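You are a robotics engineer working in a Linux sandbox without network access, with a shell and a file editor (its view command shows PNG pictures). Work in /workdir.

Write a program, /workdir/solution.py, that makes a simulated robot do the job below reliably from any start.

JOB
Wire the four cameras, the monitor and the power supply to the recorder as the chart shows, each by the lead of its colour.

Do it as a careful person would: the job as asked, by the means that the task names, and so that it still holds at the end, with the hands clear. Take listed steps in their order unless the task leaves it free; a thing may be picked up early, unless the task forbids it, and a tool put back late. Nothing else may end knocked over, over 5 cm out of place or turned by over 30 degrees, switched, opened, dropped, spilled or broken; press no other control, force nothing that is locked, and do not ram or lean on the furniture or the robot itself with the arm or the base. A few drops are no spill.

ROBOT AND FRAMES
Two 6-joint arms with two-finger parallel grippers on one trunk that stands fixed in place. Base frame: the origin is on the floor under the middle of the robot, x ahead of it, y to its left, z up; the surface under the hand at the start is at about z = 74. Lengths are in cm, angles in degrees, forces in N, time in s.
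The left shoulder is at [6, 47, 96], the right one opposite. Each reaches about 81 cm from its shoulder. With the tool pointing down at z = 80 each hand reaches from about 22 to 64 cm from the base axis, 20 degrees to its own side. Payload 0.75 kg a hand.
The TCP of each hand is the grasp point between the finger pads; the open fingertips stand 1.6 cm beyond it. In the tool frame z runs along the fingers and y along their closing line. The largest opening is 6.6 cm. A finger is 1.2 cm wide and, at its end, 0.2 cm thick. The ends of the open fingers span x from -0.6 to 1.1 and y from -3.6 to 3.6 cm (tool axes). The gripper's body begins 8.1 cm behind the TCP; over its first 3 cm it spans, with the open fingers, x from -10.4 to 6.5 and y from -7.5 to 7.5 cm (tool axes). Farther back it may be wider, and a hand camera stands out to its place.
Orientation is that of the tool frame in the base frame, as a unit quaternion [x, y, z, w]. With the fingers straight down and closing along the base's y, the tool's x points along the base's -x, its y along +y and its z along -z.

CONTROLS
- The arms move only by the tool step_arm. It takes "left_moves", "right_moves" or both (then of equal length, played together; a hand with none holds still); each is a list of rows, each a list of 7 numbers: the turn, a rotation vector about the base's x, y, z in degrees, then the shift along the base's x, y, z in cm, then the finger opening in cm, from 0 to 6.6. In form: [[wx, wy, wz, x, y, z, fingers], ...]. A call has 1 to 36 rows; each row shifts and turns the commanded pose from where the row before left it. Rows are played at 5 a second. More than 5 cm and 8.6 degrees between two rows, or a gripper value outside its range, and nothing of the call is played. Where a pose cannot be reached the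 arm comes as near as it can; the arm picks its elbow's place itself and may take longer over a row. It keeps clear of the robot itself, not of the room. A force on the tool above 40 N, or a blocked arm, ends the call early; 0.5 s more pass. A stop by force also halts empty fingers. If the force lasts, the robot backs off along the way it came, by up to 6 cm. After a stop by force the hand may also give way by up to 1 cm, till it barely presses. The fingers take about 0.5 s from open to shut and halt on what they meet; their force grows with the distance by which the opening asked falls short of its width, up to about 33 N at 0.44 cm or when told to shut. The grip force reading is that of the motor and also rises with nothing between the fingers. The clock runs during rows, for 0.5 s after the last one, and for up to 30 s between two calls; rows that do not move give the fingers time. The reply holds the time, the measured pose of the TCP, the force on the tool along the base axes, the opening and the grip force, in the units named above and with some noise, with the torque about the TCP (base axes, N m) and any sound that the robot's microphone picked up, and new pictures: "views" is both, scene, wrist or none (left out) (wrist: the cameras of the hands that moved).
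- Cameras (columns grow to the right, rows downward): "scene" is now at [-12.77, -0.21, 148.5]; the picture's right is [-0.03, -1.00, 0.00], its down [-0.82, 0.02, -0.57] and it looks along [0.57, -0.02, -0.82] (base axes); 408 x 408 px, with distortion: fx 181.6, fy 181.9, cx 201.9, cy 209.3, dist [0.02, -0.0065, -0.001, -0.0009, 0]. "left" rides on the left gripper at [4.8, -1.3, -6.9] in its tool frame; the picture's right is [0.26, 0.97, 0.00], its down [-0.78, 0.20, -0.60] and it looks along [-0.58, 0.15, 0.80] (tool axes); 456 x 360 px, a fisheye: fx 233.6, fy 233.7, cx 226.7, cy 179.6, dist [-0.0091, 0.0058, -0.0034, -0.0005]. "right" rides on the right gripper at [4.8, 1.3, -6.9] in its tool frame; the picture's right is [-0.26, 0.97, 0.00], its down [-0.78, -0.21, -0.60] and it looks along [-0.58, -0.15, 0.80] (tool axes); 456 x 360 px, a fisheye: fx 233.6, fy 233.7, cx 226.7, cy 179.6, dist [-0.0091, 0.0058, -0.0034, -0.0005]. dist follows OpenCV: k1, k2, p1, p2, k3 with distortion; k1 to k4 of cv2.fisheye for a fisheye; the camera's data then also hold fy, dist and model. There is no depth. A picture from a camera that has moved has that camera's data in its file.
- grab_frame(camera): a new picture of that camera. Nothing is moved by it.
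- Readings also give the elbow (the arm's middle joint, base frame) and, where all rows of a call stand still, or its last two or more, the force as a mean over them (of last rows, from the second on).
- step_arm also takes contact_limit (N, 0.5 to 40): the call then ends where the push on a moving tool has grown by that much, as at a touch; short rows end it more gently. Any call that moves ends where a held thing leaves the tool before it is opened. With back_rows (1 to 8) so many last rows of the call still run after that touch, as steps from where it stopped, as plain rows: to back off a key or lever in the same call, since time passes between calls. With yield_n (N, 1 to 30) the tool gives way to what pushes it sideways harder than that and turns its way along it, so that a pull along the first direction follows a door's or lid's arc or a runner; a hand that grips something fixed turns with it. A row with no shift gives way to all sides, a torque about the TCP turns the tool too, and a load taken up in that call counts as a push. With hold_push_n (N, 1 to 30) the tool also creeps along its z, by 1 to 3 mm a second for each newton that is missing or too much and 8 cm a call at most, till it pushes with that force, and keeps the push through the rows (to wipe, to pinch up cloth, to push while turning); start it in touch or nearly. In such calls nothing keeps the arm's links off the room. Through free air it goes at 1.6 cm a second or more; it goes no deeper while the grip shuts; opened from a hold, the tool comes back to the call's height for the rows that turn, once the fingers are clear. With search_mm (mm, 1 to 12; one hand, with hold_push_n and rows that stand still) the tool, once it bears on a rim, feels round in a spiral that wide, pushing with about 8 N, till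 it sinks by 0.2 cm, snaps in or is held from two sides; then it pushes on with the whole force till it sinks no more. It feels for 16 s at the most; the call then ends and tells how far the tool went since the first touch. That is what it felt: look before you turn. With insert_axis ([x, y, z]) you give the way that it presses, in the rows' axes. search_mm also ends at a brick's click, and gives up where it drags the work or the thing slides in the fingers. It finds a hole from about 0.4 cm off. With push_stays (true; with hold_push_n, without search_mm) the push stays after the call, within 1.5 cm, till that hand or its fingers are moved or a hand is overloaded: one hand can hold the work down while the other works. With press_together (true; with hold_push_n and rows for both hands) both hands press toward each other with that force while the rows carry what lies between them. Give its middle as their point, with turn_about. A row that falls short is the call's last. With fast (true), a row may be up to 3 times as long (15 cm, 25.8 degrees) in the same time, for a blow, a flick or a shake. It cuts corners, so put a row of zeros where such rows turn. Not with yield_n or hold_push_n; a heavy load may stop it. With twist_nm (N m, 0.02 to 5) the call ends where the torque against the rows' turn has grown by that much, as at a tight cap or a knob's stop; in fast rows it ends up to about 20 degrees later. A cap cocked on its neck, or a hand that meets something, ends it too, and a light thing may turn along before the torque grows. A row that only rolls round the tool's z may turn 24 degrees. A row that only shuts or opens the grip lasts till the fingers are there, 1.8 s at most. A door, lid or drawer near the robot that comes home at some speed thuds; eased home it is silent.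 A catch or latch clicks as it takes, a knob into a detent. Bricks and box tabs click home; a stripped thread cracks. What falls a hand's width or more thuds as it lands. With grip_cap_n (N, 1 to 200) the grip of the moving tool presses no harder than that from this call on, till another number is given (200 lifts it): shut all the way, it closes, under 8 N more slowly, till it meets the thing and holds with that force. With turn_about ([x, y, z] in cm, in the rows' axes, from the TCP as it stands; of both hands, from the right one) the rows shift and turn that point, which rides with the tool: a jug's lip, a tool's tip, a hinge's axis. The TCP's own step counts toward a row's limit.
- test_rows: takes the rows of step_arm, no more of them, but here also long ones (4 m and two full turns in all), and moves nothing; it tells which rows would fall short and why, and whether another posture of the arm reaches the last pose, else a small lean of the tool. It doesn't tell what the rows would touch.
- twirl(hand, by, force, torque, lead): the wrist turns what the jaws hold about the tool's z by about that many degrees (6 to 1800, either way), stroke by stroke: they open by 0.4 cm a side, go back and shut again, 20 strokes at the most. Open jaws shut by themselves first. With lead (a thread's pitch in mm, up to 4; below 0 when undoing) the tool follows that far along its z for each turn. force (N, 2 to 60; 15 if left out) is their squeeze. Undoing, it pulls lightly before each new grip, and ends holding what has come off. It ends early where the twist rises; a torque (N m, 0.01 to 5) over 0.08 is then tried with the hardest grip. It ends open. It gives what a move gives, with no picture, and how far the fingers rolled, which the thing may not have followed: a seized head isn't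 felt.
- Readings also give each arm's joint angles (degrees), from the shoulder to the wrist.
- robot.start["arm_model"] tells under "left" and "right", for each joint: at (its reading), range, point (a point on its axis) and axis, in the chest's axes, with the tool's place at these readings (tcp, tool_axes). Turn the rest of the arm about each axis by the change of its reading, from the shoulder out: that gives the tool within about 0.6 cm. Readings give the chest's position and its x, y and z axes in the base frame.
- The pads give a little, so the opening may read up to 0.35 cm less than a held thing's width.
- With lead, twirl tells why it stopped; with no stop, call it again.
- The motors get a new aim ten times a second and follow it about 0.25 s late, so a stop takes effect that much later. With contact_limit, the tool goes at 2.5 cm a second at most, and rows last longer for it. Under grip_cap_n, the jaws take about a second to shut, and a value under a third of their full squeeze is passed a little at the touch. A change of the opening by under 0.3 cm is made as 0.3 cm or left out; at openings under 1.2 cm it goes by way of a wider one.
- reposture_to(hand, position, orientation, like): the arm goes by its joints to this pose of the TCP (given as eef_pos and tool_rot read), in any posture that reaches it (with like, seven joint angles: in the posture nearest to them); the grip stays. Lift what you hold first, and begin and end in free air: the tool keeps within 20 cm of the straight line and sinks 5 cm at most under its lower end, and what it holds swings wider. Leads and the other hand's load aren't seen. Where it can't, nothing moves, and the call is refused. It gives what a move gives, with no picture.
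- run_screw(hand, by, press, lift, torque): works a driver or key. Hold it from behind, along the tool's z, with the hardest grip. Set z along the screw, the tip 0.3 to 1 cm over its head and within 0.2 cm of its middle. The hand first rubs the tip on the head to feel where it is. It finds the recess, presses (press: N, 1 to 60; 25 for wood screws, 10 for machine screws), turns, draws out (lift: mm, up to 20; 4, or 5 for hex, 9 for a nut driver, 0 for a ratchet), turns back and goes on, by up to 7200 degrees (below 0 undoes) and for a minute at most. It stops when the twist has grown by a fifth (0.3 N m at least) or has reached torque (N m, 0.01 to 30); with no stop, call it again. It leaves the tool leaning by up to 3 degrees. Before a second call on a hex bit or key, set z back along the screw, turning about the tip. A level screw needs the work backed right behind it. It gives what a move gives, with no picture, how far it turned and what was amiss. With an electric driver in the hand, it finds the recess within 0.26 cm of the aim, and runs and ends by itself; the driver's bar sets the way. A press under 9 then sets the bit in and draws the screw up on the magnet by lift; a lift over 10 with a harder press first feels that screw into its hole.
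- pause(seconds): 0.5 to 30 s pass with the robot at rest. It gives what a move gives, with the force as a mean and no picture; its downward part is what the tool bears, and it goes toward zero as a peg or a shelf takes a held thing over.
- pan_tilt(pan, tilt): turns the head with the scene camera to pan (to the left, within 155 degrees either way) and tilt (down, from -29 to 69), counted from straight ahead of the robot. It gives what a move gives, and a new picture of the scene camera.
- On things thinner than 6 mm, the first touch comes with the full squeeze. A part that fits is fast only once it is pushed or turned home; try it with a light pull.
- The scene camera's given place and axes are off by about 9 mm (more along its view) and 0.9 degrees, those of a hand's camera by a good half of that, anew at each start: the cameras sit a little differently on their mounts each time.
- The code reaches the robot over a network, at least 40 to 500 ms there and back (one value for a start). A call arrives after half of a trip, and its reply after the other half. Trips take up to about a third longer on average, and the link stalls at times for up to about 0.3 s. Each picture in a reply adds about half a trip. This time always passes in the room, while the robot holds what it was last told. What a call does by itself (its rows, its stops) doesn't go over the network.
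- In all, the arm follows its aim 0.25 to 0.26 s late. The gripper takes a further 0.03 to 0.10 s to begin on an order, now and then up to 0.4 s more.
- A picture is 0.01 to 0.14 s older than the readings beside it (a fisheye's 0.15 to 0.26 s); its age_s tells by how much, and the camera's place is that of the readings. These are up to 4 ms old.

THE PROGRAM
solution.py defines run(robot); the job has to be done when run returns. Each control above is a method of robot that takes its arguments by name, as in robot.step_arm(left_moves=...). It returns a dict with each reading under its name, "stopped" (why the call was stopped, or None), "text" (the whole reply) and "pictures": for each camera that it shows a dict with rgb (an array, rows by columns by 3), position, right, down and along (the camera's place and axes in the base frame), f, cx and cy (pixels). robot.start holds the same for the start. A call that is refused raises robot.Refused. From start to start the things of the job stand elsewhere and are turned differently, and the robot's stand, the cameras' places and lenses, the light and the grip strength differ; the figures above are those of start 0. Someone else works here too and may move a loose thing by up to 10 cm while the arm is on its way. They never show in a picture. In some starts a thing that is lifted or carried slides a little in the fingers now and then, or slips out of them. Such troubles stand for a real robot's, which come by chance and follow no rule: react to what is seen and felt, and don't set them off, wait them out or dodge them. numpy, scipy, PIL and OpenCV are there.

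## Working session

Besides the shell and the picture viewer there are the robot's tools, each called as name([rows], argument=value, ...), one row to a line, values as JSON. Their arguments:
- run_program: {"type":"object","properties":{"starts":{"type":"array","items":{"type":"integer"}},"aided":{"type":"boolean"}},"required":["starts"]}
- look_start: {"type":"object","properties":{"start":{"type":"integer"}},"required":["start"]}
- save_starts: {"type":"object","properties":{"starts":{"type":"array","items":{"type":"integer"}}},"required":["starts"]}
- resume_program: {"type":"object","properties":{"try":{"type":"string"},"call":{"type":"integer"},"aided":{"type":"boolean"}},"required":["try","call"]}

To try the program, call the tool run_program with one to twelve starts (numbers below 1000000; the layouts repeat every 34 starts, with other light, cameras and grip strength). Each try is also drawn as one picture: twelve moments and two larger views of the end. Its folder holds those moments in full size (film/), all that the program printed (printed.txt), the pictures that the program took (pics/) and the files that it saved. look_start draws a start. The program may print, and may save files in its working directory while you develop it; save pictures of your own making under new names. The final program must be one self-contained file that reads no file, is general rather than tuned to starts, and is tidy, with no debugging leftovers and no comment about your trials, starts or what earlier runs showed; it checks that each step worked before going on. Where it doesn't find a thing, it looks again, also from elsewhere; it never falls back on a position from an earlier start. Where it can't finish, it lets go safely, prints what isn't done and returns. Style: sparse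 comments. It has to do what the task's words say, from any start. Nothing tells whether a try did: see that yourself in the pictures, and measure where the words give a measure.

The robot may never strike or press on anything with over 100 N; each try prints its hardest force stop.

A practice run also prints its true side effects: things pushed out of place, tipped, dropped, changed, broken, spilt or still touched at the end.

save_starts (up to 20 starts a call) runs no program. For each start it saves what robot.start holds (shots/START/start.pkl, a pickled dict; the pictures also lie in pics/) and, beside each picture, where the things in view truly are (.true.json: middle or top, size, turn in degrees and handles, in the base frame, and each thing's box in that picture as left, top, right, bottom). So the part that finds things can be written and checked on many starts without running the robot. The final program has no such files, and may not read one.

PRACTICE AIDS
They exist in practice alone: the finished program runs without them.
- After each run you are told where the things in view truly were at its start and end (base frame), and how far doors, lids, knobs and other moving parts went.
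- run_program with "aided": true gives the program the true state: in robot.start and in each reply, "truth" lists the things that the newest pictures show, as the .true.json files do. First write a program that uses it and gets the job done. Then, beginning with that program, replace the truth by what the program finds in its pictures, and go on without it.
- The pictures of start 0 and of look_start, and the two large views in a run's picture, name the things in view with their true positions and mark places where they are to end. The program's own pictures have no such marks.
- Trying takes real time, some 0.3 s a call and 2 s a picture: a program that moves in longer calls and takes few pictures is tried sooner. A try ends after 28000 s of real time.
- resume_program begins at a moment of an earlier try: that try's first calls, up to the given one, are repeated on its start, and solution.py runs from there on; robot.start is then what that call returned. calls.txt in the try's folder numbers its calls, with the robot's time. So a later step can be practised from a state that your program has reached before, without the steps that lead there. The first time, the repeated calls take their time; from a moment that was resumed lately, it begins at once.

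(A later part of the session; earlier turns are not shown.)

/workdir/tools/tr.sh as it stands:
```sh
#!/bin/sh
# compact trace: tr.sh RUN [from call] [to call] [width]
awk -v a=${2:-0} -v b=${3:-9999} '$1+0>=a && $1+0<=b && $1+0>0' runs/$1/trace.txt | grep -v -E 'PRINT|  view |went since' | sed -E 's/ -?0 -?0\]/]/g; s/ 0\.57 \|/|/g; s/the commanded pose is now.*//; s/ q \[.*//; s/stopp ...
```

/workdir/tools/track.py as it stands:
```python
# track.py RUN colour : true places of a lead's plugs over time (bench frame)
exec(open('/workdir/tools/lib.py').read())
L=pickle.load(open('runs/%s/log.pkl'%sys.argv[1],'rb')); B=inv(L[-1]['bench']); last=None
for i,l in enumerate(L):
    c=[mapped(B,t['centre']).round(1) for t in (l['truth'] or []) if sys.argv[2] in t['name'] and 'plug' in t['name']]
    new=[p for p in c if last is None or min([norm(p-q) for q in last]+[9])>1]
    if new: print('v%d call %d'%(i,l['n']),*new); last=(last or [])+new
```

run_program(starts=[0,6,31,4,1,2,5,8,9,11,12,14], aided=true)

```text
start 0: the program ran to its end; ended at 881 s after 476 calls; force stops 10, the hardest at 41 N; side effects: none; picture: runs/038_start0/film.png
truly, at the start (base frame, cm): green network lead middle [26.2, -1.2, 74.3]; green network plug middle [25.8, 21.1, 74.6], turned 1.0 degrees; green network plug middle [26.5, -23.4, 74.6], turned -179.0 degrees; white video lead middle [30.1, -0.5, 74.3]; white video plug middle [30.1, 21.6, 74.6], turned 0.0 degrees; white video plug middle [30.1, -22.6, 74.6], turned 180.0 degrees; red network lead middle [42.4, 1.0, 74.4]; red network plug middle [37.2, 22.6, 74.6], turned 12.0 degrees; red network plug middle [48.6, -20.3, 74.7], turned -161.0 degrees; blue network lead middle [42.8, -18.9, 74.5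]; blue network plug middle [36.1, 2.3, 74.6], turned 19.0 degrees; blue network plug middle [48.2, -40.5, 74.6], turned -169.0 degrees; black power lead middle [42.4, -11.6, 74.5]; black power plug middle [48.6, 9.4, 74.7], turned -23.0 degrees; black power plug middle [40.6, -33.3, 74.6], turned -179.0 degrees; yellow network lead middle [46.5, -5.8, 74.3]
truly, at the end (base frame, cm): green network lead middle [37.2, 5.3, 76.0]; green network plug middle [48.7, 10.0, 77.8], turned -91.0 degrees; green network plug middle [48.7, -1.1, 77.8], turned -90.0 degrees; white video lead middle [38.3, 14.6, 75.9]; white video plug middle [48.5, 26.0, 77.7], turned -89.0 degrees; white video plug middle [48.5, 2.9, 77.8], turned -91.0 degrees; red network lead middle [38.2, 6.1, 75.8]; red network plug middle [48.7, 17.5, 77.8], turned -90.0 degrees; blue network lead middle [40.0, -18.9, 76.3]; blue network plug middle [48.7, -30.6, 77.8], turned -88.0 degrees; black power lead middle [38.7, -27.9, 76.6]; black power plug middle [48.4, -39.0, 77.7], turned -89.0 degrees; yellow network lead middle [37.5, -15.5, 75.9]; speed dome box middle [38.3, 57.3, 72.0], turned -93.0 degrees
seated 12 missing [] troubles 2 shifts 4 cpu 95

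start 6: the program ran to its end; ended at 1507 s after 794 calls; force stops 11, the hardest at 42 N; side effects: none; picture: runs/038_start6/film.png
truly, at the start (base frame, cm): green network lead middle [22.0, -4.8, 74.3]; green network plug middle [19.7, 17.3, 74.6], turned 6.0 degrees; green network plug middle [24.4, -26.9, 74.6], turned -174.0 degrees; white video lead middle [25.1, 4.5, 74.3]; white video plug middle [25.1, 26.5, 74.6], turned 0.0 degrees; white video plug middle [25.1, -17.6, 74.6], turned 180.0 degrees; red network lead middle [28.8, -1.2, 74.3]; red network plug middle [28.9, 21.1, 74.6], turned 0.0 degrees; red network plug middle [28.6, -23.4, 74.6], turned 180.0 degrees; blue network lead middle [36.7, -7.3, 74.3]; blue network plug middle [30.9, 14.2, 74.6], turned 11.0 degrees; blue network plug middle [42.7, -28.7, 74.6], turned -167.0 degrees; black power lead middle [34.5, -12.7, 74.4]; black power plug middle [34.7, 9.3, 74.7], turned -5.0 degrees; black power plug middle [37.0, -34.5, 74.6], turned -172.0 degrees; yellow network lead middle [35.8, 5.8, 74.5]
truly, at the end (base frame, cm): green network lead middle [32.2, 10.4, 76.0]; green network plug middle [43.7, 15.0, 77.8], turned -91.0 degrees; green network plug middle [43.7, 3.9, 77.8], turned -91.0 degrees; white video lead middle [33.3, 19.8, 75.8]; white video plug middle [43.5, 30.9, 77.7], turned -89.0 degrees; white video plug middle [43.5, 7.9, 77.8], turned -90.0 degrees; red network lead middle [34.4, 13.5, 76.0]; red network plug middle [43.7, 22.5, 77.8], turned -91.0 degrees; red network plug middle [43.7, 0.3, 77.8], turned -91.0 degrees; blue network lead middle [38.3, -15.9, 78.2]; blue network plug middle [43.7, -3.4, 77.7], turned -88.0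 degrees; blue network plug middle [43.7, -25.4, 77.8], turned -92.0 degrees; black power lead middle [35.8, -22.3, 75.5]; black power plug middle [43.5, -10.8, 77.9], turned -93.0 degrees; black power plug middle [43.4, -34.0, 77.7], turned -89.0 degrees; yellow network lead middle [40.5, -8.2, 76.5]
seated 11 missing ['CH 3'] troubles 23 shifts 9 cpu 221

start 31: the program ran to its end; ended at 1890 s after 980 calls; force stops 13, the hardest at 58 N; side effects: kit lead white a on the floor; kit lead white b on the floor; picture: runs/038_start31/film.png
truly, at the start (base frame, cm): green network lead middle [26.2, 6.8, 74.3]; green network plug middle [26.8, 29.0, 74.6], turned -2.0 degrees; green network plug middle [25.8, -15.5, 74.6], turned 179.0 degrees; white video lead middle [27.2, 20.2, 74.8]; white video plug middle [32.3, 41.5, 74.6], turned -14.0 degrees; white video plug middle [20.2, 0.2, 72.3], turned 153.0 degrees; red network lead middle [33.6, 10.2, 74.3]; red network plug middle [39.2, 31.6, 74.6], turned -23.0 degrees; red network plug middle [30.2, -11.8, 74.6], turned 170.0 degrees; blue network lead middle [48.6, 5.3, 74.4]; blue network plug middle [45.8, 27.3, 74.7], turned 12.0 degrees; blue network plug middle [48.7, -16.9, 74.6], turned 175.0 degrees; black power lead middle [47.1, 15.1, 74.3]; black power plug middle [45.8, 37.1, 74.6], turned 6.0 degrees; black power plug middle [46.3, -7.0, 74.6], turned 174.0 degrees; yellow network lead middle [36.4, 25.3, 74.5]
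truly, at the end (base frame, cm): green network lead middle [37.2, 25.2, 75.9]; green network plug middle [48.7, 30.0, 77.8], turned -91.0 degrees; green network plug middle [48.7, 18.9, 77.8], turned -90.0 degrees; white video lead middle [14.5, 25.2, 1.1]; red network lead middle [38.4, 25.7, 75.8]; red network plug middle [48.7, 37.4, 77.8], turned -89.0 degrees; red network plug middle [48.7, 15.3, 77.8], turned -90.0 degrees; blue network lead middle [39.2, -0.3, 75.5]; blue network plug middle [48.7, 11.7, 77.8], turned -92.0 degrees; blue network plug middle [48.7, -10.5, 77.8], turned -90.0 degrees; black power lead middle [38.4, -7.8, 76.0]; black power plug middle [48.6, 4.1, 77.8], turned -91.0 degrees; black power plug middle [48.5, -19.0, 77.8], turned -90.0 degrees; yellow network lead middle [39.2, 7.5, 76.8]; yellow network plug middle [48.7, 8.2, 77.8], turned -92.0 degrees; yellow network plug middle [48.7, -3.0, 77.8], turned -91.0 degrees
seated 10 missing ['VIDEO', 'monitor'] troubles 30 shifts 20 cpu 158

start 4: the program ran to its end; ended at 837 s after 441 calls; force stops 5, the hardest at 42 N; side effects: none; picture: runs/038_start4/film.png
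truly, at the start (base frame, cm): green network lead middle [25.6, -9.2, 74.3]; green network plug middle [25.8, 13.1, 74.6], turned 0.0 degrees; green network plug middle [25.5, -31.4, 74.6], turned -179.0 degrees; white video lead middle [31.0, 2.6, 74.6]; white video plug middle [30.4, 24.5, 74.6], turned 7.0 degrees; white video plug middle [29.9, -19.3, 74.7], turned 180.0 degrees; red network lead middle [30.6, -4.5, 74.5]; red network plug middle [33.4, 17.5, 74.8], turned 86.0 degrees; red network plug middle [26.6, -26.4, 74.7], turned 78.0 degrees; blue network lead middle [36.0, -15.9, 74.3]; blue network plug middle [35.5, 6.3, 74.6], turned 1.0 degrees; blue network plug middle [36.6, -38.2, 74.6], turned -179.0 degrees; black power lead middle [45.6, -13.6, 74.3]; black power plug middle [45.2, 8.4, 74.6], turned 1.0 degrees; black power plug middle [46.1, -35.7, 74.6], turned -179.0 degrees; yellow network lead middle [40.1, 0.2, 74.3]
truly, at the end (base frame, cm): green network lead middle [37.2, 5.2, 75.9]; green network plug middle [48.7, 10.0, 77.8], turned -92.0 degrees; green network plug middle [48.7, -1.2, 77.8], turned -89.0 degrees; white video lead middle [38.9, 14.9, 75.8]; white video plug middle [48.5, 26.0, 77.7], turned -92.0 degrees; white video plug middle [48.5, 2.8, 77.8], turned -89.0 degrees; red network lead middle [40.2, 8.2, 75.6]; red network plug middle [48.7, 17.5, 77.8], turned -91.0 degrees; red network plug middle [48.7, -4.7, 77.8], turned -91.0 degrees; blue network lead middle [38.2, -20.2, 75.9]; blue network plug middle [48.7, -30.5, 77.8], turned -90.0 degrees; black power lead middle [38.2, -27.9, 76.0]; black power plug middle [48.5, -39.0, 77.7], turned -90.0 degrees; yellow network lead middle [37.0, -17.2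, 75.9]; speed dome box middle [38.3, 57.3, 72.0], turned -93.0 degrees
seated 12 missing [] troubles 2 shifts 3 cpu 86

start 1: the program ran to its end; ended at 918 s after 515 calls; force stops 9, the hardest at 43 N; side effects: none; picture: runs/038_start1/film.png
truly, at the start (base frame, cm): green network lead middle [30.1, -14.1, 74.3]; green network plug middle [28.6, 8.1, 74.6], turned 6.0 degrees; green network plug middle [30.0, -36.3, 74.6], turned 177.0 degrees; white video lead middle [31.2, 1.1, 74.4]; white video plug middle [32.0, 23.0, 74.6], turned -3.0 degrees; white video plug middle [29.3, -20.9, 74.7], turned 172.0 degrees; red network lead middle [33.9, -7.3, 74.3]; red network plug middle [37.5, 14.7, 74.6], turned -13.0 degrees; red network plug middle [32.8, -29.4, 74.6], turned -179.0 degrees; blue network lead middle [37.2, -17.9, 74.3]; blue network plug middle [36.7, 4.3, 74.6], turned 5.0 degrees; blue network plug middle [36.6, -40.1, 74.6], turned 178.0 degrees; black power lead middle [40.9, -0.8, 74.3]; black power plug middle [37.9, 20.8, 74.6], turned 17.0 degrees; black power plug middle [40.6, -22.9, 74.6], turned 177.0 degrees; yellow network lead middle [46.1, -5.3, 74.3]
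truly, at the end (base frame, cm): green network lead middle [37.2, 5.0, 75.9]; green network plug middle [48.7, 10.0, 77.8], turned -90.0 degrees; green network plug middle [48.7, -1.2, 77.8], turned -88.0 degrees; white video lead middle [38.4, 14.6, 75.7]; white video plug middle [48.5, 26.0, 77.7], turned -90.0 degrees; white video plug middle [48.5, 2.9, 77.7], turned -91.0 degrees; red network lead middle [38.9, 4.6, 75.9]; red network plug middle [48.7, 17.4, 77.8], turned -89.0 degrees; blue network lead middle [39.0, -17.1, 77.4]; blue network plug middle [48.7, -30.5, 77.8], turned -91.0 degrees; black power lead middle [38.3, -28.0, 75.9]; black power plug middle [48.5, -39.0, 77.8], turned -90.0 degrees; yellow network lead middle [39.7, -23.4, 76.3]; speed dome box middle [38.3, 57.3, 72.0], turned -93.0 degrees
seated 12 missing [] troubles 3 shifts 2 cpu 109

start 2: the program ran to its end; ended at 938 s after 536 calls; force stops 9, the hardest at 51 N; side effects: none; picture: runs/038_start2/film.png
truly, at the start (base frame, cm): green network lead middle [26.2, -6.1, 74.3]; green network plug middle [26.1, 16.2, 74.6], turned 0.0 degrees; green network plug middle [26.4, -28.3, 74.6], turned -178.0 degrees; white video lead middle [29.8, -0.7, 74.3]; white video plug middle [30.2, 21.3, 74.6], turned 0.0 degrees; white video plug middle [27.7, -22.6, 74.6], turned 171.0 degrees; red network lead middle [32.1, -11.5, 74.3]; red network plug middle [32.2, 10.8, 74.6], turned -1.0 degrees; red network plug middle [31.6, -33.7, 74.6], turned 178.0 degrees; blue network lead middle [35.8, 3.2, 74.3]; blue network plug middle [35.4, 25.4, 74.6], turned 1.0 degrees; blue network plug middle [36.3, -19.0, 74.6], turned -179.0 degrees; black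 power lead middle [47.5, -7.8, 74.3]; black power plug middle [48.3, 14.3, 74.6], turned -2.0 degrees; black power plug middle [46.9, -29.9, 74.6], turned 178.0 degrees; yellow network lead middle [45.1, 4.8, 74.3]
truly, at the end (base frame, cm): green network lead middle [37.2, 5.2, 75.9]; green network plug middle [48.7, 10.0, 77.8], turned -92.0 degrees; green network plug middle [48.7, -1.2, 77.8], turned -88.0 degrees; white video lead middle [38.3, 14.2, 76.0]; white video plug middle [48.5, 25.9, 77.7], turned -90.0 degrees; white video plug middle [48.5, 2.9, 77.7], turned -91.0 degrees; red network lead middle [38.3, 6.1, 75.8]; red network plug middle [48.8, 17.5, 77.8], turned -90.0 degrees; red network plug middle [48.7, -4.7, 77.8], turned -90.0 degrees; blue network lead middle [38.1, -19.9, 76.3]; blue network plug middle [48.7, -8.3, 77.8], turned -90.0 degrees; blue network plug middle [48.7, -30.5, 77.8], turned -90.0 degrees; black power lead middle [39.8, -30.6, 76.6]; black power plug middle [48.5, -39.0, 77.8], turned -90.0 degrees; yellow network lead middle [37.0, -16.7, 76.0]; speed dome box middle [38.3, 57.3, 72.0], turned -93.0 degrees
seated 12 missing [] troubles 3 shifts 2 cpu 90

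start 5: the program ran to its end; ended at 699 s after 376 calls; force stops 3, the hardest at 43 N; side effects: none; picture: runs/038_start5/film.png
truly, at the start (base frame, cm): green network lead middle [25.6, 1.8, 74.3]; green network plug middle [24.5, 24.1, 74.6], turned 3.0 degrees; green network plug middle [26.8, -20.4, 74.6], turned -177.0 degrees; white video lead middle [30.1, 9.5, 74.3]; white video plug middle [30.1, 31.6, 74.6], turned 0.0 degrees; white video plug middle [30.1, -12.6, 74.6], turned 180.0 degrees; red network lead middle [32.3, -6.8, 74.3]; red network plug middle [32.8, 15.4, 74.6], turned -1.0 degrees; red network plug middle [31.7, -29.0, 74.6], turned 179.0 degrees; blue network lead middle [34.7, 0.4, 74.3]; blue network plug middle [36.2, 22.6, 74.6], turned -4.0 degrees; blue network plug middle [33.0, -21.8, 74.6], turned 176.0 degrees; black power lead middle [45.7, -6.9, 74.3]; black power plug middle [44.6, 14.9, 75.1], turned 10.0 degrees; black power plug middle [42.7, -28.7, 74.6], turned 167.0 degrees; yellow network lead middle [41.6, 3.0, 74.3]
truly, at the end (base frame, cm): green network lead middle [37.2, 15.3, 75.9]; green network plug middle [48.7, 20.0, 77.8], turned -91.0 degrees; green network plug middle [48.7, 8.9, 77.7], turned -89.0 degrees; white video lead middle [38.3, 24.6, 76.0]; white video plug middle [48.5, 36.0, 77.8], turned -90.0 degrees; white video plug middle [48.5, 12.9, 77.7], turned -91.0 degrees; red network lead middle [38.3, 16.2, 75.8]; red network plug middle [48.7, 27.5, 77.8], turned -90.0 degrees; red network plug middle [48.7, 5.3, 77.7], turned -90.0 degrees; blue network lead middle [38.0, -9.7, 76.4]; blue network plug middle [48.7, 1.7, 77.8], turned -90.0 degrees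; blue network plug middle [48.7, -20.5, 77.8], turned -91.0 degrees; black power lead middle [38.1, -17.7, 75.9]; black power plug middle [48.5, -5.9, 77.7], turned -90.0 degrees; black power plug middle [48.4, -29.0, 77.7], turned -90.0 degrees; yellow network lead middle [37.1, -7.4, 75.8]
seated 12 missing [] troubles 1 shifts 1 cpu 49

start 8: the program ran to its end; ended at 770 s after 375 calls; force stops 4, the hardest at 49 N; side effects: none; picture: runs/038_start8/film.png
truly, at the start (base frame, cm): green network lead middle [26.9, -6.0, 74.3]; green network plug middle [26.1, 16.2, 74.6], turned 2.0 degrees; green network plug middle [27.6, -28.3, 74.6], turned -178.0 degrees; white video lead middle [29.4, 2.2, 74.3]; white video plug middle [29.4, 24.3, 74.6], turned 0.0 degrees; white video plug middle [29.4, -19.8, 74.6], turned -180.0 degrees; red network lead middle [31.8, -7.4, 74.3]; red network plug middle [31.5, 14.8, 74.6], turned 1.0 degrees; red network plug middle [31.9, -29.7, 74.6], turned -179.0 degrees; blue network lead middle [36.4, -16.8, 74.3]; blue network plug middle [35.9, 5.4, 74.6], turned 1.0 degrees; blue network plug middle [37.0, -39.1, 74.6], turned -179.0 degrees; black power lead middle [47.5, -9.2, 74.3]; black power plug middle [47.8, 12.9, 74.6], turned -1.0 degrees; black power plug middle [47.3, -31.3, 74.6], turned 179.0 degrees; yellow network lead middle [41.6, 3.2, 74.3]
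truly, at the end (base frame, cm): green network lead middle [46.0, 2.5, 76.0]; green network plug middle [48.6, 10.1, 77.8], turned -92.0 degrees; green network plug middle [48.7, -1.1, 77.8], turned -89.0 degrees; white video lead middle [39.1, 16.5, 77.3]; white video plug middle [48.5, 26.0, 77.7], turned -91.0 degrees; white video plug middle [48.5, 2.8, 77.8], turned -88.0 degrees; red network lead middle [38.4, 5.5, 75.8]; red network plug middle [48.7, 17.5, 77.8], turned -90.0 degrees; red network plug middle [48.7, -4.8, 77.8], turned -89.0 degrees; blue network lead middle [38.1, -19.9, 75.8]; blue network plug middle [48.7, -30.5, 77.8], turned -91.0 degrees; black power lead middle [38.1, -27.7, 75.8]; black power plug middle [48.4, -39.0, 77.7], turned -91.0 degrees; yellow network lead middle [39.4, -12.6, 76.4]; speed dome box middle [38.3, 57.3, 72.0], turned -93.0 degrees
seated 12 missing [] troubles 0 shifts 1 cpu 55

start 9: the program ran to its end; ended at 979 s after 510 calls; force stops 8, the hardest at 47 N; side effects: none; picture: runs/038_start9/film.png
truly, at the start (base frame, cm): green network lead middle [20.7, -11.5, 74.3]; green network plug middle [21.4, 10.8, 74.6], turned -2.0 degrees; green network plug middle [20.1, -33.7, 74.6], turned 178.0 degrees; white video lead middle [29.5, 4.9, 74.3]; white video plug middle [34.4, 26.4, 74.6], turned -13.0 degrees; white video plug middle [25.8, -16.9, 74.6], turned 174.0 degrees; red network lead middle [26.0, -1.8, 74.3]; red network plug middle [28.6, 20.4, 74.6], turned -6.0 degrees; red network plug middle [23.5, -23.9, 74.6], turned 175.0 degrees; blue network lead middle [42.0, -5.5, 74.3]; blue network plug middle [42.0, 16.8, 74.6], turned 0.0 degrees; blue network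 plug middle [41.9, -27.7, 74.6], turned 180.0 degrees; black power lead middle [37.9, -14.4, 74.4]; black power plug middle [34.4, 7.4, 74.7], turned 11.0 degrees; black power plug middle [41.0, -36.2, 74.6], turned -173.0 degrees; yellow network lead middle [35.9, -3.6, 74.3]
truly, at the end (base frame, cm): green network lead middle [35.9, -0.6, 75.9]; green network plug middle [43.7, 10.0, 77.8], turned -90.0 degrees; green network plug middle [43.7, -1.1, 77.8], turned -91.0 degrees; white video lead middle [33.3, 14.5, 75.7]; white video plug middle [43.5, 25.9, 77.7], turned -88.0 degrees; white video plug middle [43.5, 2.9, 77.7], turned -90.0 degrees; red network lead middle [33.2, 6.2, 76.1]; red network plug middle [43.7, 17.5, 77.8], turned -90.0 degrees; red network plug middle [43.7, -4.7, 77.8], turned -90.0 degrees; blue network lead middle [33.1, -20.1, 75.9]; blue network plug middle [43.7, -8.4, 77.8], turned -88.0 degrees; blue network plug middle [43.7, -30.5, 77.8], turned -90.0 degrees; black power lead middle [33.2, -28.4, 76.2]; black power plug middle [43.5, -16.0, 77.8], turned -88.0 degrees; black power plug middle [43.5, -39.0, 77.7], turned -91.0 degrees; yellow network lead middle [32.2, -16.4, 75.9]
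seated 12 missing [] troubles 2 shifts 5 cpu 68

start 11: the program ran to its end; ended at 1114 s after 554 calls; force stops 14, the hardest at 41 N; side effects: none; picture: runs/038_start11/film.png
truly, at the start (base frame, cm): green network lead middle [26.6, -6.6, 74.3]; green network plug middle [27.6, 15.6, 74.6], turned -2.0 degrees; green network plug middle [25.6, -28.8, 74.6], turned 177.0 degrees; white video lead middle [30.0, 5.4, 74.3]; white video plug middle [30.0, 27.4, 74.6], turned 0.0 degrees; white video plug middle [30.2, -16.7, 74.6], turned -178.0 degrees; red network lead middle [35.3, -15.7, 74.3]; red network plug middle [34.3, 5.8, 74.6], turned 18.0 degrees; red network plug middle [29.0, -36.6, 74.6], turned 156.0 degrees; blue network lead middle [36.6, -3.7, 74.5]; blue network plug middle [32.6, 17.8, 74.6], turned -2.0 degrees; blue network plug middle [46.7, -23.1, 74.7], turned -142.0 degrees; black power lead middle [39.0, -16.5, 74.3]; black power plug middle [41.6, 5.4, 74.6], turned -7.0 degrees; black power plug middle [36.5, -38.5, 74.6], turned 173.0 degrees; yellow network lead middle [43.8, -1.1, 74.3]
truly, at the end (base frame, cm): green network lead middle [37.3, 5.4, 75.9]; green network plug middle [48.7, 10.0, 77.8], turned -92.0 degrees; green network plug middle [48.7, -1.2, 77.8], turned -89.0 degrees; white video lead middle [38.2, 14.3, 76.3]; white video plug middle [48.5, 2.9, 77.7], turned -90.0 degrees; white video plug middle [48.5, 25.9, 77.7], turned -89.0 degrees; red network lead middle [38.2, 6.2, 76.1]; red network plug middle [48.7, 17.5, 77.8], turned -90.0 degrees; red network plug middle [48.7, -4.7, 77.8], turned -90.0 degrees; blue network lead middle [38.5, -21.0, 76.0]; blue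 network plug middle [48.7, -8.4, 77.8], turned -89.0 degrees; blue network plug middle [48.6, -30.6, 77.8], turned -88.0 degrees; black power lead middle [39.0, -25.3, 75.7]; black power plug middle [48.5, -15.8, 77.8], turned -93.0 degrees; black power plug middle [48.5, -39.0, 77.7], turned -91.0 degrees; yellow network lead middle [37.3, -18.6, 76.1]
seated 12 missing [] troubles 5 shifts 6 cpu 121

start 12: the program ran to its end; ended at 963 s after 437 calls; force stops 5, the hardest at 42 N; side effects: none; picture: runs/038_start12/film.png
truly, at the start (base frame, cm): green network lead middle [28.6, 5.7, 74.3]; green network plug middle [28.2, 27.9, 74.6], turned 1.0 degrees; green network plug middle [28.7, -16.6, 74.6], turned 178.0 degrees; white video lead middle [31.6, 12.7, 74.4]; white video plug middle [34.8, 34.5, 74.6], turned -8.0 degrees; white video plug middle [27.7, -9.0, 74.7], turned 168.0 degrees; red network lead middle [33.7, 2.0, 74.3]; red network plug middle [34.1, 24.3, 74.6], turned -1.0 degrees; red network plug middle [33.5, -20.2, 74.6], turned 180.0 degrees; blue network lead middle [37.2, 4.0, 74.3]; blue network plug middle [37.8, 26.2, 74.6], turned -2.0 degrees; blue network plug middle [36.5, -18.2, 74.6], turned 178.0 degrees; black power lead middle [43.9, -8.0, 74.4]; black power plug middle [48.5, 13.5, 74.6], turned -12.0 degrees; black power plug middle [40.5, -29.7, 74.6], turned 174.0 degrees; yellow network lead middle [45.1, 12.8, 74.3]
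truly, at the end (base frame, cm): green network lead middle [37.2, 15.4, 75.9]; green network plug middle [48.7, 20.0, 77.8], turned -91.0 degrees; green network plug middle [48.7, 8.9, 77.7], turned -91.0 degrees; white video lead middle [38.2, 24.8, 76.0]; white video plug middle [48.5, 36.0, 77.8], turned -90.0 degrees; white video plug middle [48.5, 13.0, 77.7], turned -94.0 degrees; red network lead middle [38.2, 16.0, 75.7]; red network plug middle [48.7, 27.5, 77.8], turned -91.0 degrees; red network plug middle [48.7, 5.3, 77.8], turned -90.0 degrees; blue network lead middle [38.3, -9.5, 75.8]; blue network plug middle [48.7, 1.7, 77.7], turned -90.0 degrees; blue network plug middle [48.7, -20.5, 77.8], turned -90.0 degrees; black power lead middle [38.4, -16.2, 76.3]; black power plug middle [48.5, -5.8, 77.8], turned -93.0 degrees; black power plug middle [48.5, -28.9, 77.8], turned -92.0 degrees; yellow network lead middle [37.4, -8.3, 76.1]
seated 12 missing [] troubles 2 shifts 3 cpu 80

start 14: the program ran to its end; ended at 791 s after 459 calls; force stops 6, the hardest at 41 N; side effects: none; picture: runs/038_start14/film.png
truly, at the start (base frame, cm): green network lead middle [25.1, -4.7, 74.3]; green network plug middle [24.4, 17.5, 74.6], turned 2.0 degrees; green network plug middle [25.9, -26.9, 74.6], turned -178.0 degrees; white video lead middle [30.1, -0.5, 74.3]; white video plug middle [30.1, 21.5, 74.6], turned 0.0 degrees; white video plug middle [30.1, -22.6, 74.6], turned 180.0 degrees; red network lead middle [38.8, 5.3, 74.4]; red network plug middle [36.8, 27.5, 74.6], turned 5.0 degrees; red network plug middle [41.8, -16.6, 74.6], turned -169.0 degrees; blue network lead middle [34.3, -9.0, 74.3]; blue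 network plug middle [35.6, 13.2, 74.8], turned -2.0 degrees; blue network plug middle [32.5, -31.1, 74.6], turned 176.0 degrees; black power lead middle [35.9, -18.0, 74.5]; black power plug middle [42.5, 2.8, 74.7], turned -28.0 degrees; black power plug middle [33.0, -39.8, 74.6], turned 173.0 degrees; yellow network lead middle [40.9, -1.1, 74.3]
truly, at the end (base frame, cm): green network lead middle [37.1, 5.2, 76.0]; green network plug middle [48.6, 10.0, 77.8], turned -92.0 degrees; white video lead middle [38.3, 14.5, 75.6]; white video plug middle [48.5, 25.9, 77.7], turned -89.0 degrees; white video plug middle [48.5, 2.9, 77.7], turned -90.0 degrees; red network lead middle [45.7, 1.0, 77.8]; red network plug middle [48.6, 17.4, 77.8], turned -87.0 degrees; blue network lead middle [38.1, -19.7, 76.5]; blue network plug middle [48.7, -30.5, 77.8], turned -90.0 degrees; black power lead middle [38.9, -25.4, 76.1]; black power plug middle [48.5, -39.0, 77.7], turned -90.0 degrees; yellow network lead middle [38.0, -14.2, 75.7]; speed dome box middle [38.3, 57.3, 72.0], turned -93.0 degrees
seated 12 missing [] troubles 5 shifts 0 cpu 72
```

```bash
cd /workdir; tools/tr.sh 038_start31 1 140 200 | grep -E '!!|advance|shift \(|next_lead|take|lay \(|thud|find|reloc|direct|plug_in' | cut -c1-190 | head -50; python3 tools/track.py 038_start31 white; grep thud runs/038_start*/trace.txt | cut -c1-100
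```

```text
 20 38 next_lead ((blue black yellow red white green)) -> white
 20 38 == advance white monitor 0
 22 41 find (white monitor) -> [-17.58 28.18 0.26 | 78 1 -10]
 22 41 direct (monitor 9) -> <left p12 l0 f0 s-0.3 o3.2>
 30 57 take (<left p12 l0 f0 s-0.3 o3.2> [-17.58 28.18 0.26 | 78 1 -10] ) -> [-17.72 28.01 0.51 | 76 1 -2] width 1.90 tool [-17.92 28.22 0.76 | 76]
 64 120 !! plug_in (held 1.90 monitor False) the white plug sits badly in the fingers
 67 127 . heard: thud, thud 
 68 129 lay (held 1.90 monitor) -> None
 68 129 == advance white monitor 1
 87 160 find (white monitor) -> None
 87 160 !! shift (white None monitor) the white lead is not in sight
 87 160 == advance white VIDEO 0
106 190 find (white VIDEO) -> None
106 190 !! shift (white None VIDEO) the white lead is not in sight
106 190 == advance white VIDEO 1
126 225 find (white VIDEO) -> None
126 225 !! shift (white None VIDEO) the white lead is not in sight
131 234 next_lead ((blue black yellow red green)) -> blue
131 234 == advance blue CAM D 0
133 238 find (blue CAM D) -> [-1.38 -30.20 0.67 | -95 1 2]
133 238 direct (CAM D 9) -> None
133 238 relocation (CAM D 0 True) -> (<right p5 l26 f180 s0.0 o1.5> [-1.25 -20.85 0.30 | -90] [-10.00 -26.00| -95] [-10.56 -16.38 1.57 | -88 -4 -154])
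v0 call 4 [-16.9  27.7   0.6] [-29.8 -13.4  -1.7]
v11 call 32 [-8.4 31.9  5.5] [-31.7  32.  -23.1]
v12 call 34 [-3.3 31.9  4.5] [-32.5  33.5 -18.3]
v13 call 50 [-8.  32.2  7.1] [-30.8  33.6 -22.6]
v16 call 70 [-48.6  23.2 -72.8] [-22.2  20.8 -73. ]
runs/038_start31/trace.txt: 67  127    . heard: thud, thud 
```

```bash
cd /workdir && tools/tr.sh 038_start6 1 900 200 | grep -E '!!|advance|shift \(|lay \(|thud|pop|inspect|plug_in' | sed -E 's/\[[^]]*\]//g' | cut -c1-110 | head -120
```

```text
 20 36 == advance blue CAM D 0
 44 78 plug_in (held 1.30 CAM D False) -> None
 44 78 == advance blue CH 3 0
 67 125 plug_in (held 1.30 CH 3 False) -> None
 72 134 == advance yellow CAM C 0
 82 158 !! pick (yellow  <right p20 l0 f0 s0.0 o2.6>) the grip on the yellow plug is 1.59 cm wide
 84 161 == advance yellow CAM C 1
104 200 plug_in (held 1.30 CAM C False) -> None
104 200 == advance yellow CH 4 0
118 229 shift (CH 4) -> None
118 229 == advance yellow CH 4 0
132 255 shift (CH 4) -> None
132 255 == advance yellow CH 4 0
146 281 shift (CH 4) -> None
146 281 == advance yellow CH 4 0
160 308 shift (CH 4) -> None
160 308 == advance yellow CH 4 0
175 337 shift (CH 4) -> None
175 337 == advance yellow CH 4 0
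189 363 shift (CH 4) -> None
189 363 == advance yellow CH 4 0
216 415 plug_in (held 1.30 CH 4 False) -> None
221 424 == advance black supply 0
266 496 !! plug_in (held 1.09 supply False) the black plug sits badly in the fingers
270 503 lay (held 1.09 supply) -> None
270 503 == advance black supply 1
296 547 plug_in (held 1.09 supply False) -> None
296 547 == advance black 48 V 0
320 590 plug_in (held 1.09 48 V False) -> None
325 599 == advance red CAM A 0
350 641 plug_in (held 1.30 CAM A False) -> None
350 641 == advance red CH 2 0
375 692 plug_in (held 1.30 CH 2 False) -> None
380 701 == advance white monitor 0
403 742 plug_in (held 1.92 monitor False) -> None
403 742 == advance white VIDEO 0
438 806 !! plug_in (held 1.98 VIDEO False) the white plug sits badly in the fingers
442 813 lay (held 1.98 VIDEO) -> None
442 813 == advance white VIDEO 1
457 835 !! plug_in (held 1.90 VIDEO False) the white plug sits badly in the fingers
461 842 lay (held 1.90 VIDEO) -> None
461 842 == advance white VIDEO 2
475 868 shift (VIDEO) -> None
475 868 == advance white VIDEO 0
487 894 !! plug_in (held 1.90 VIDEO False) the white plug sits badly in the fingers
491 901 lay (held 1.90 VIDEO) -> None
491 901 == advance white VIDEO 1
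530 979 plug_in (held 1.90 VIDEO False) -> None
535 988 == advance green CAM B 0
552 1018 shift (CAM B) -> None
552 1018 == advance green CAM B 0
576 1063 plug_in (held 1.30 CAM B False) -> None
576 1063 == advance green CH 1 0
589 1087 !! plug_in (held 1.38 CH 1 False) the green plug sits badly in the fingers
594 1095 lay (held 1.38 CH 1) -> None
594 1095 == advance green CH 1 1
599 1111 !! take (<left p20 l-12 f0 s0.0 o2.6>  ) there is no room for the hand
602 1116 == advance green CH 1 2
616 1147 shift (CH 1) -> None
616 1147 == advance green CH 1 0
640 1191 plug_in (held 1.30 CH 1 False) -> None
642 1194 inspect (white monitor) -> 
644 1197 inspect (red CAM A) -> 
644 1197 inspect (green CAM B) -> 
646 1201 inspect (white VIDEO) -> 
646 1201 inspect (green CH 1) -> 
646 1201 inspect (red CH 2) -> 
653 1216 inspect (blue CH 3) -> None
653 1216 inspect (yellow CH 4) -> 
655 1219 inspect (black 48 V) -> 
657 1222 inspect (yellow CAM C) -> 
659 1224 inspect (blue CAM D) -> 
661 1227 inspect (black supply) -> 
666 1237 == advance blue CH 3 0
668 1240 inspect (blue CH 3) -> 
672 1251 !! take (<right p28 l0 f0 s0.2 o2.6>  ) the blue plug is not where it seemed to be
672 1251 == advance blue CH 3 1
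674 1256 inspect (blue CH 3) -> 
677 1260 !! take (<right p35 l-6 f0 s0.2 o2.6>  ) the blue plug is not where it seemed to be
677 1260 == advance blue CH 3 2
679 1269 inspect (blue CH 3) -> 
682 1273 !! take (<right p20 l-6 f0 s0.2 o2.6>  ) the blue plug is not where it seemed to be
682 1273 == advance blue CH 3 3
684 1278 inspect (blue CH 3) -> 
687 1282 !! take (<right p35 l-6 f0 s0.2 o2.6>  ) the blue plug is not where it seemed to be
687 1282 == advance blue CH 3 0
689 1288 inspect (blue CH 3) -> 
692 1292 !! take (<right p28 l-6 f0 s0.2 o2.6>  ) the blue plug is not where it seemed to be
692 1292 == advance blue CH 3 1
694 1304 inspect (blue CH 3) -> 
697 1308 !! take (<right p20 l-6 f0 s0.2 o2.6>  ) the blue plug is not where it seemed to be
697 1308 == advance blue CH 3 2
699 1313 inspect (blue CH 3) -> 
702 1317 !! take (<right p28 l-6 f0 s0.2 o2.6>  ) the blue plug is not where it seemed to be
702 1317 == advance blue CH 3 3
704 1333 inspect (blue CH 3) -> 
707 1337 !! take (<right p35 l-6 f0 s0.2 o2.6>  ) the blue plug is not where it seemed to be
709 1347 inspect (black supply) -> 
711 1350 inspect (blue CAM D) -> 
713 1353 inspect (yellow CAM C) -> 
715 1356 inspect (black 48 V) -> 
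717 1359 inspect (yellow CH 4) -> 
719 1362 inspect (red CH 2) -> 
719 1362 inspect (green CH 1) -> 
722 1371 inspect (white VIDEO) -> 
724 1374 inspect (green CAM B) -> 
726 1377 inspect (red CAM A) -> 
728 1379 inspect (white monitor) -> 
733 1389 == advance blue CH 3 0
735 1392 inspect (blue CH 3) -> 
738 1396 !! take (<right p35 l0 f0 s0.2 o2.1>  ) the blue plug is not where it seemed to be
738 1396 == advance blue CH 3 1
740 1402 inspect (blue CH 3) -> 
742 1404 !! take (<right p28 l-6 f0 s0.2 o2.6>  ) the blue plug is not where it seemed to be
742 1404 == advance blue CH 3 2
744 1410 inspect (blue CH 3) -> 
747 1414 !! take (<right p20 l-6 f0 s0.2 o2.6>  ) the blue plug is not where it seemed to be
747 1414 == advance blue CH 3 3
751 1423 inspect (blue CH 3) -> 
753 1425 !! take (<right p28 l0 f0 s0.2 o2.6>  ) the blue plug is not where it seemed to be
```

```bash
cd /workdir && wc -l src/* && cat build.sh
```

```text
  227 src/1_geo.py
   68 src/2_model.py
  130 src/3_kin.py
  233 src/4_plug.py
  206 src/5_arm.py
  180 src/6_plan.py
  454 src/7_job.py
 1498 total
#!/bin/sh
cd /workdir; if [ "$1" = final ]; then cat src/[1-9]*.py > solution.py; else cat src/[1-9]*.py tools/dbg.py $1 > solution.py; fi; python3 -m py_compile solution.py
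```

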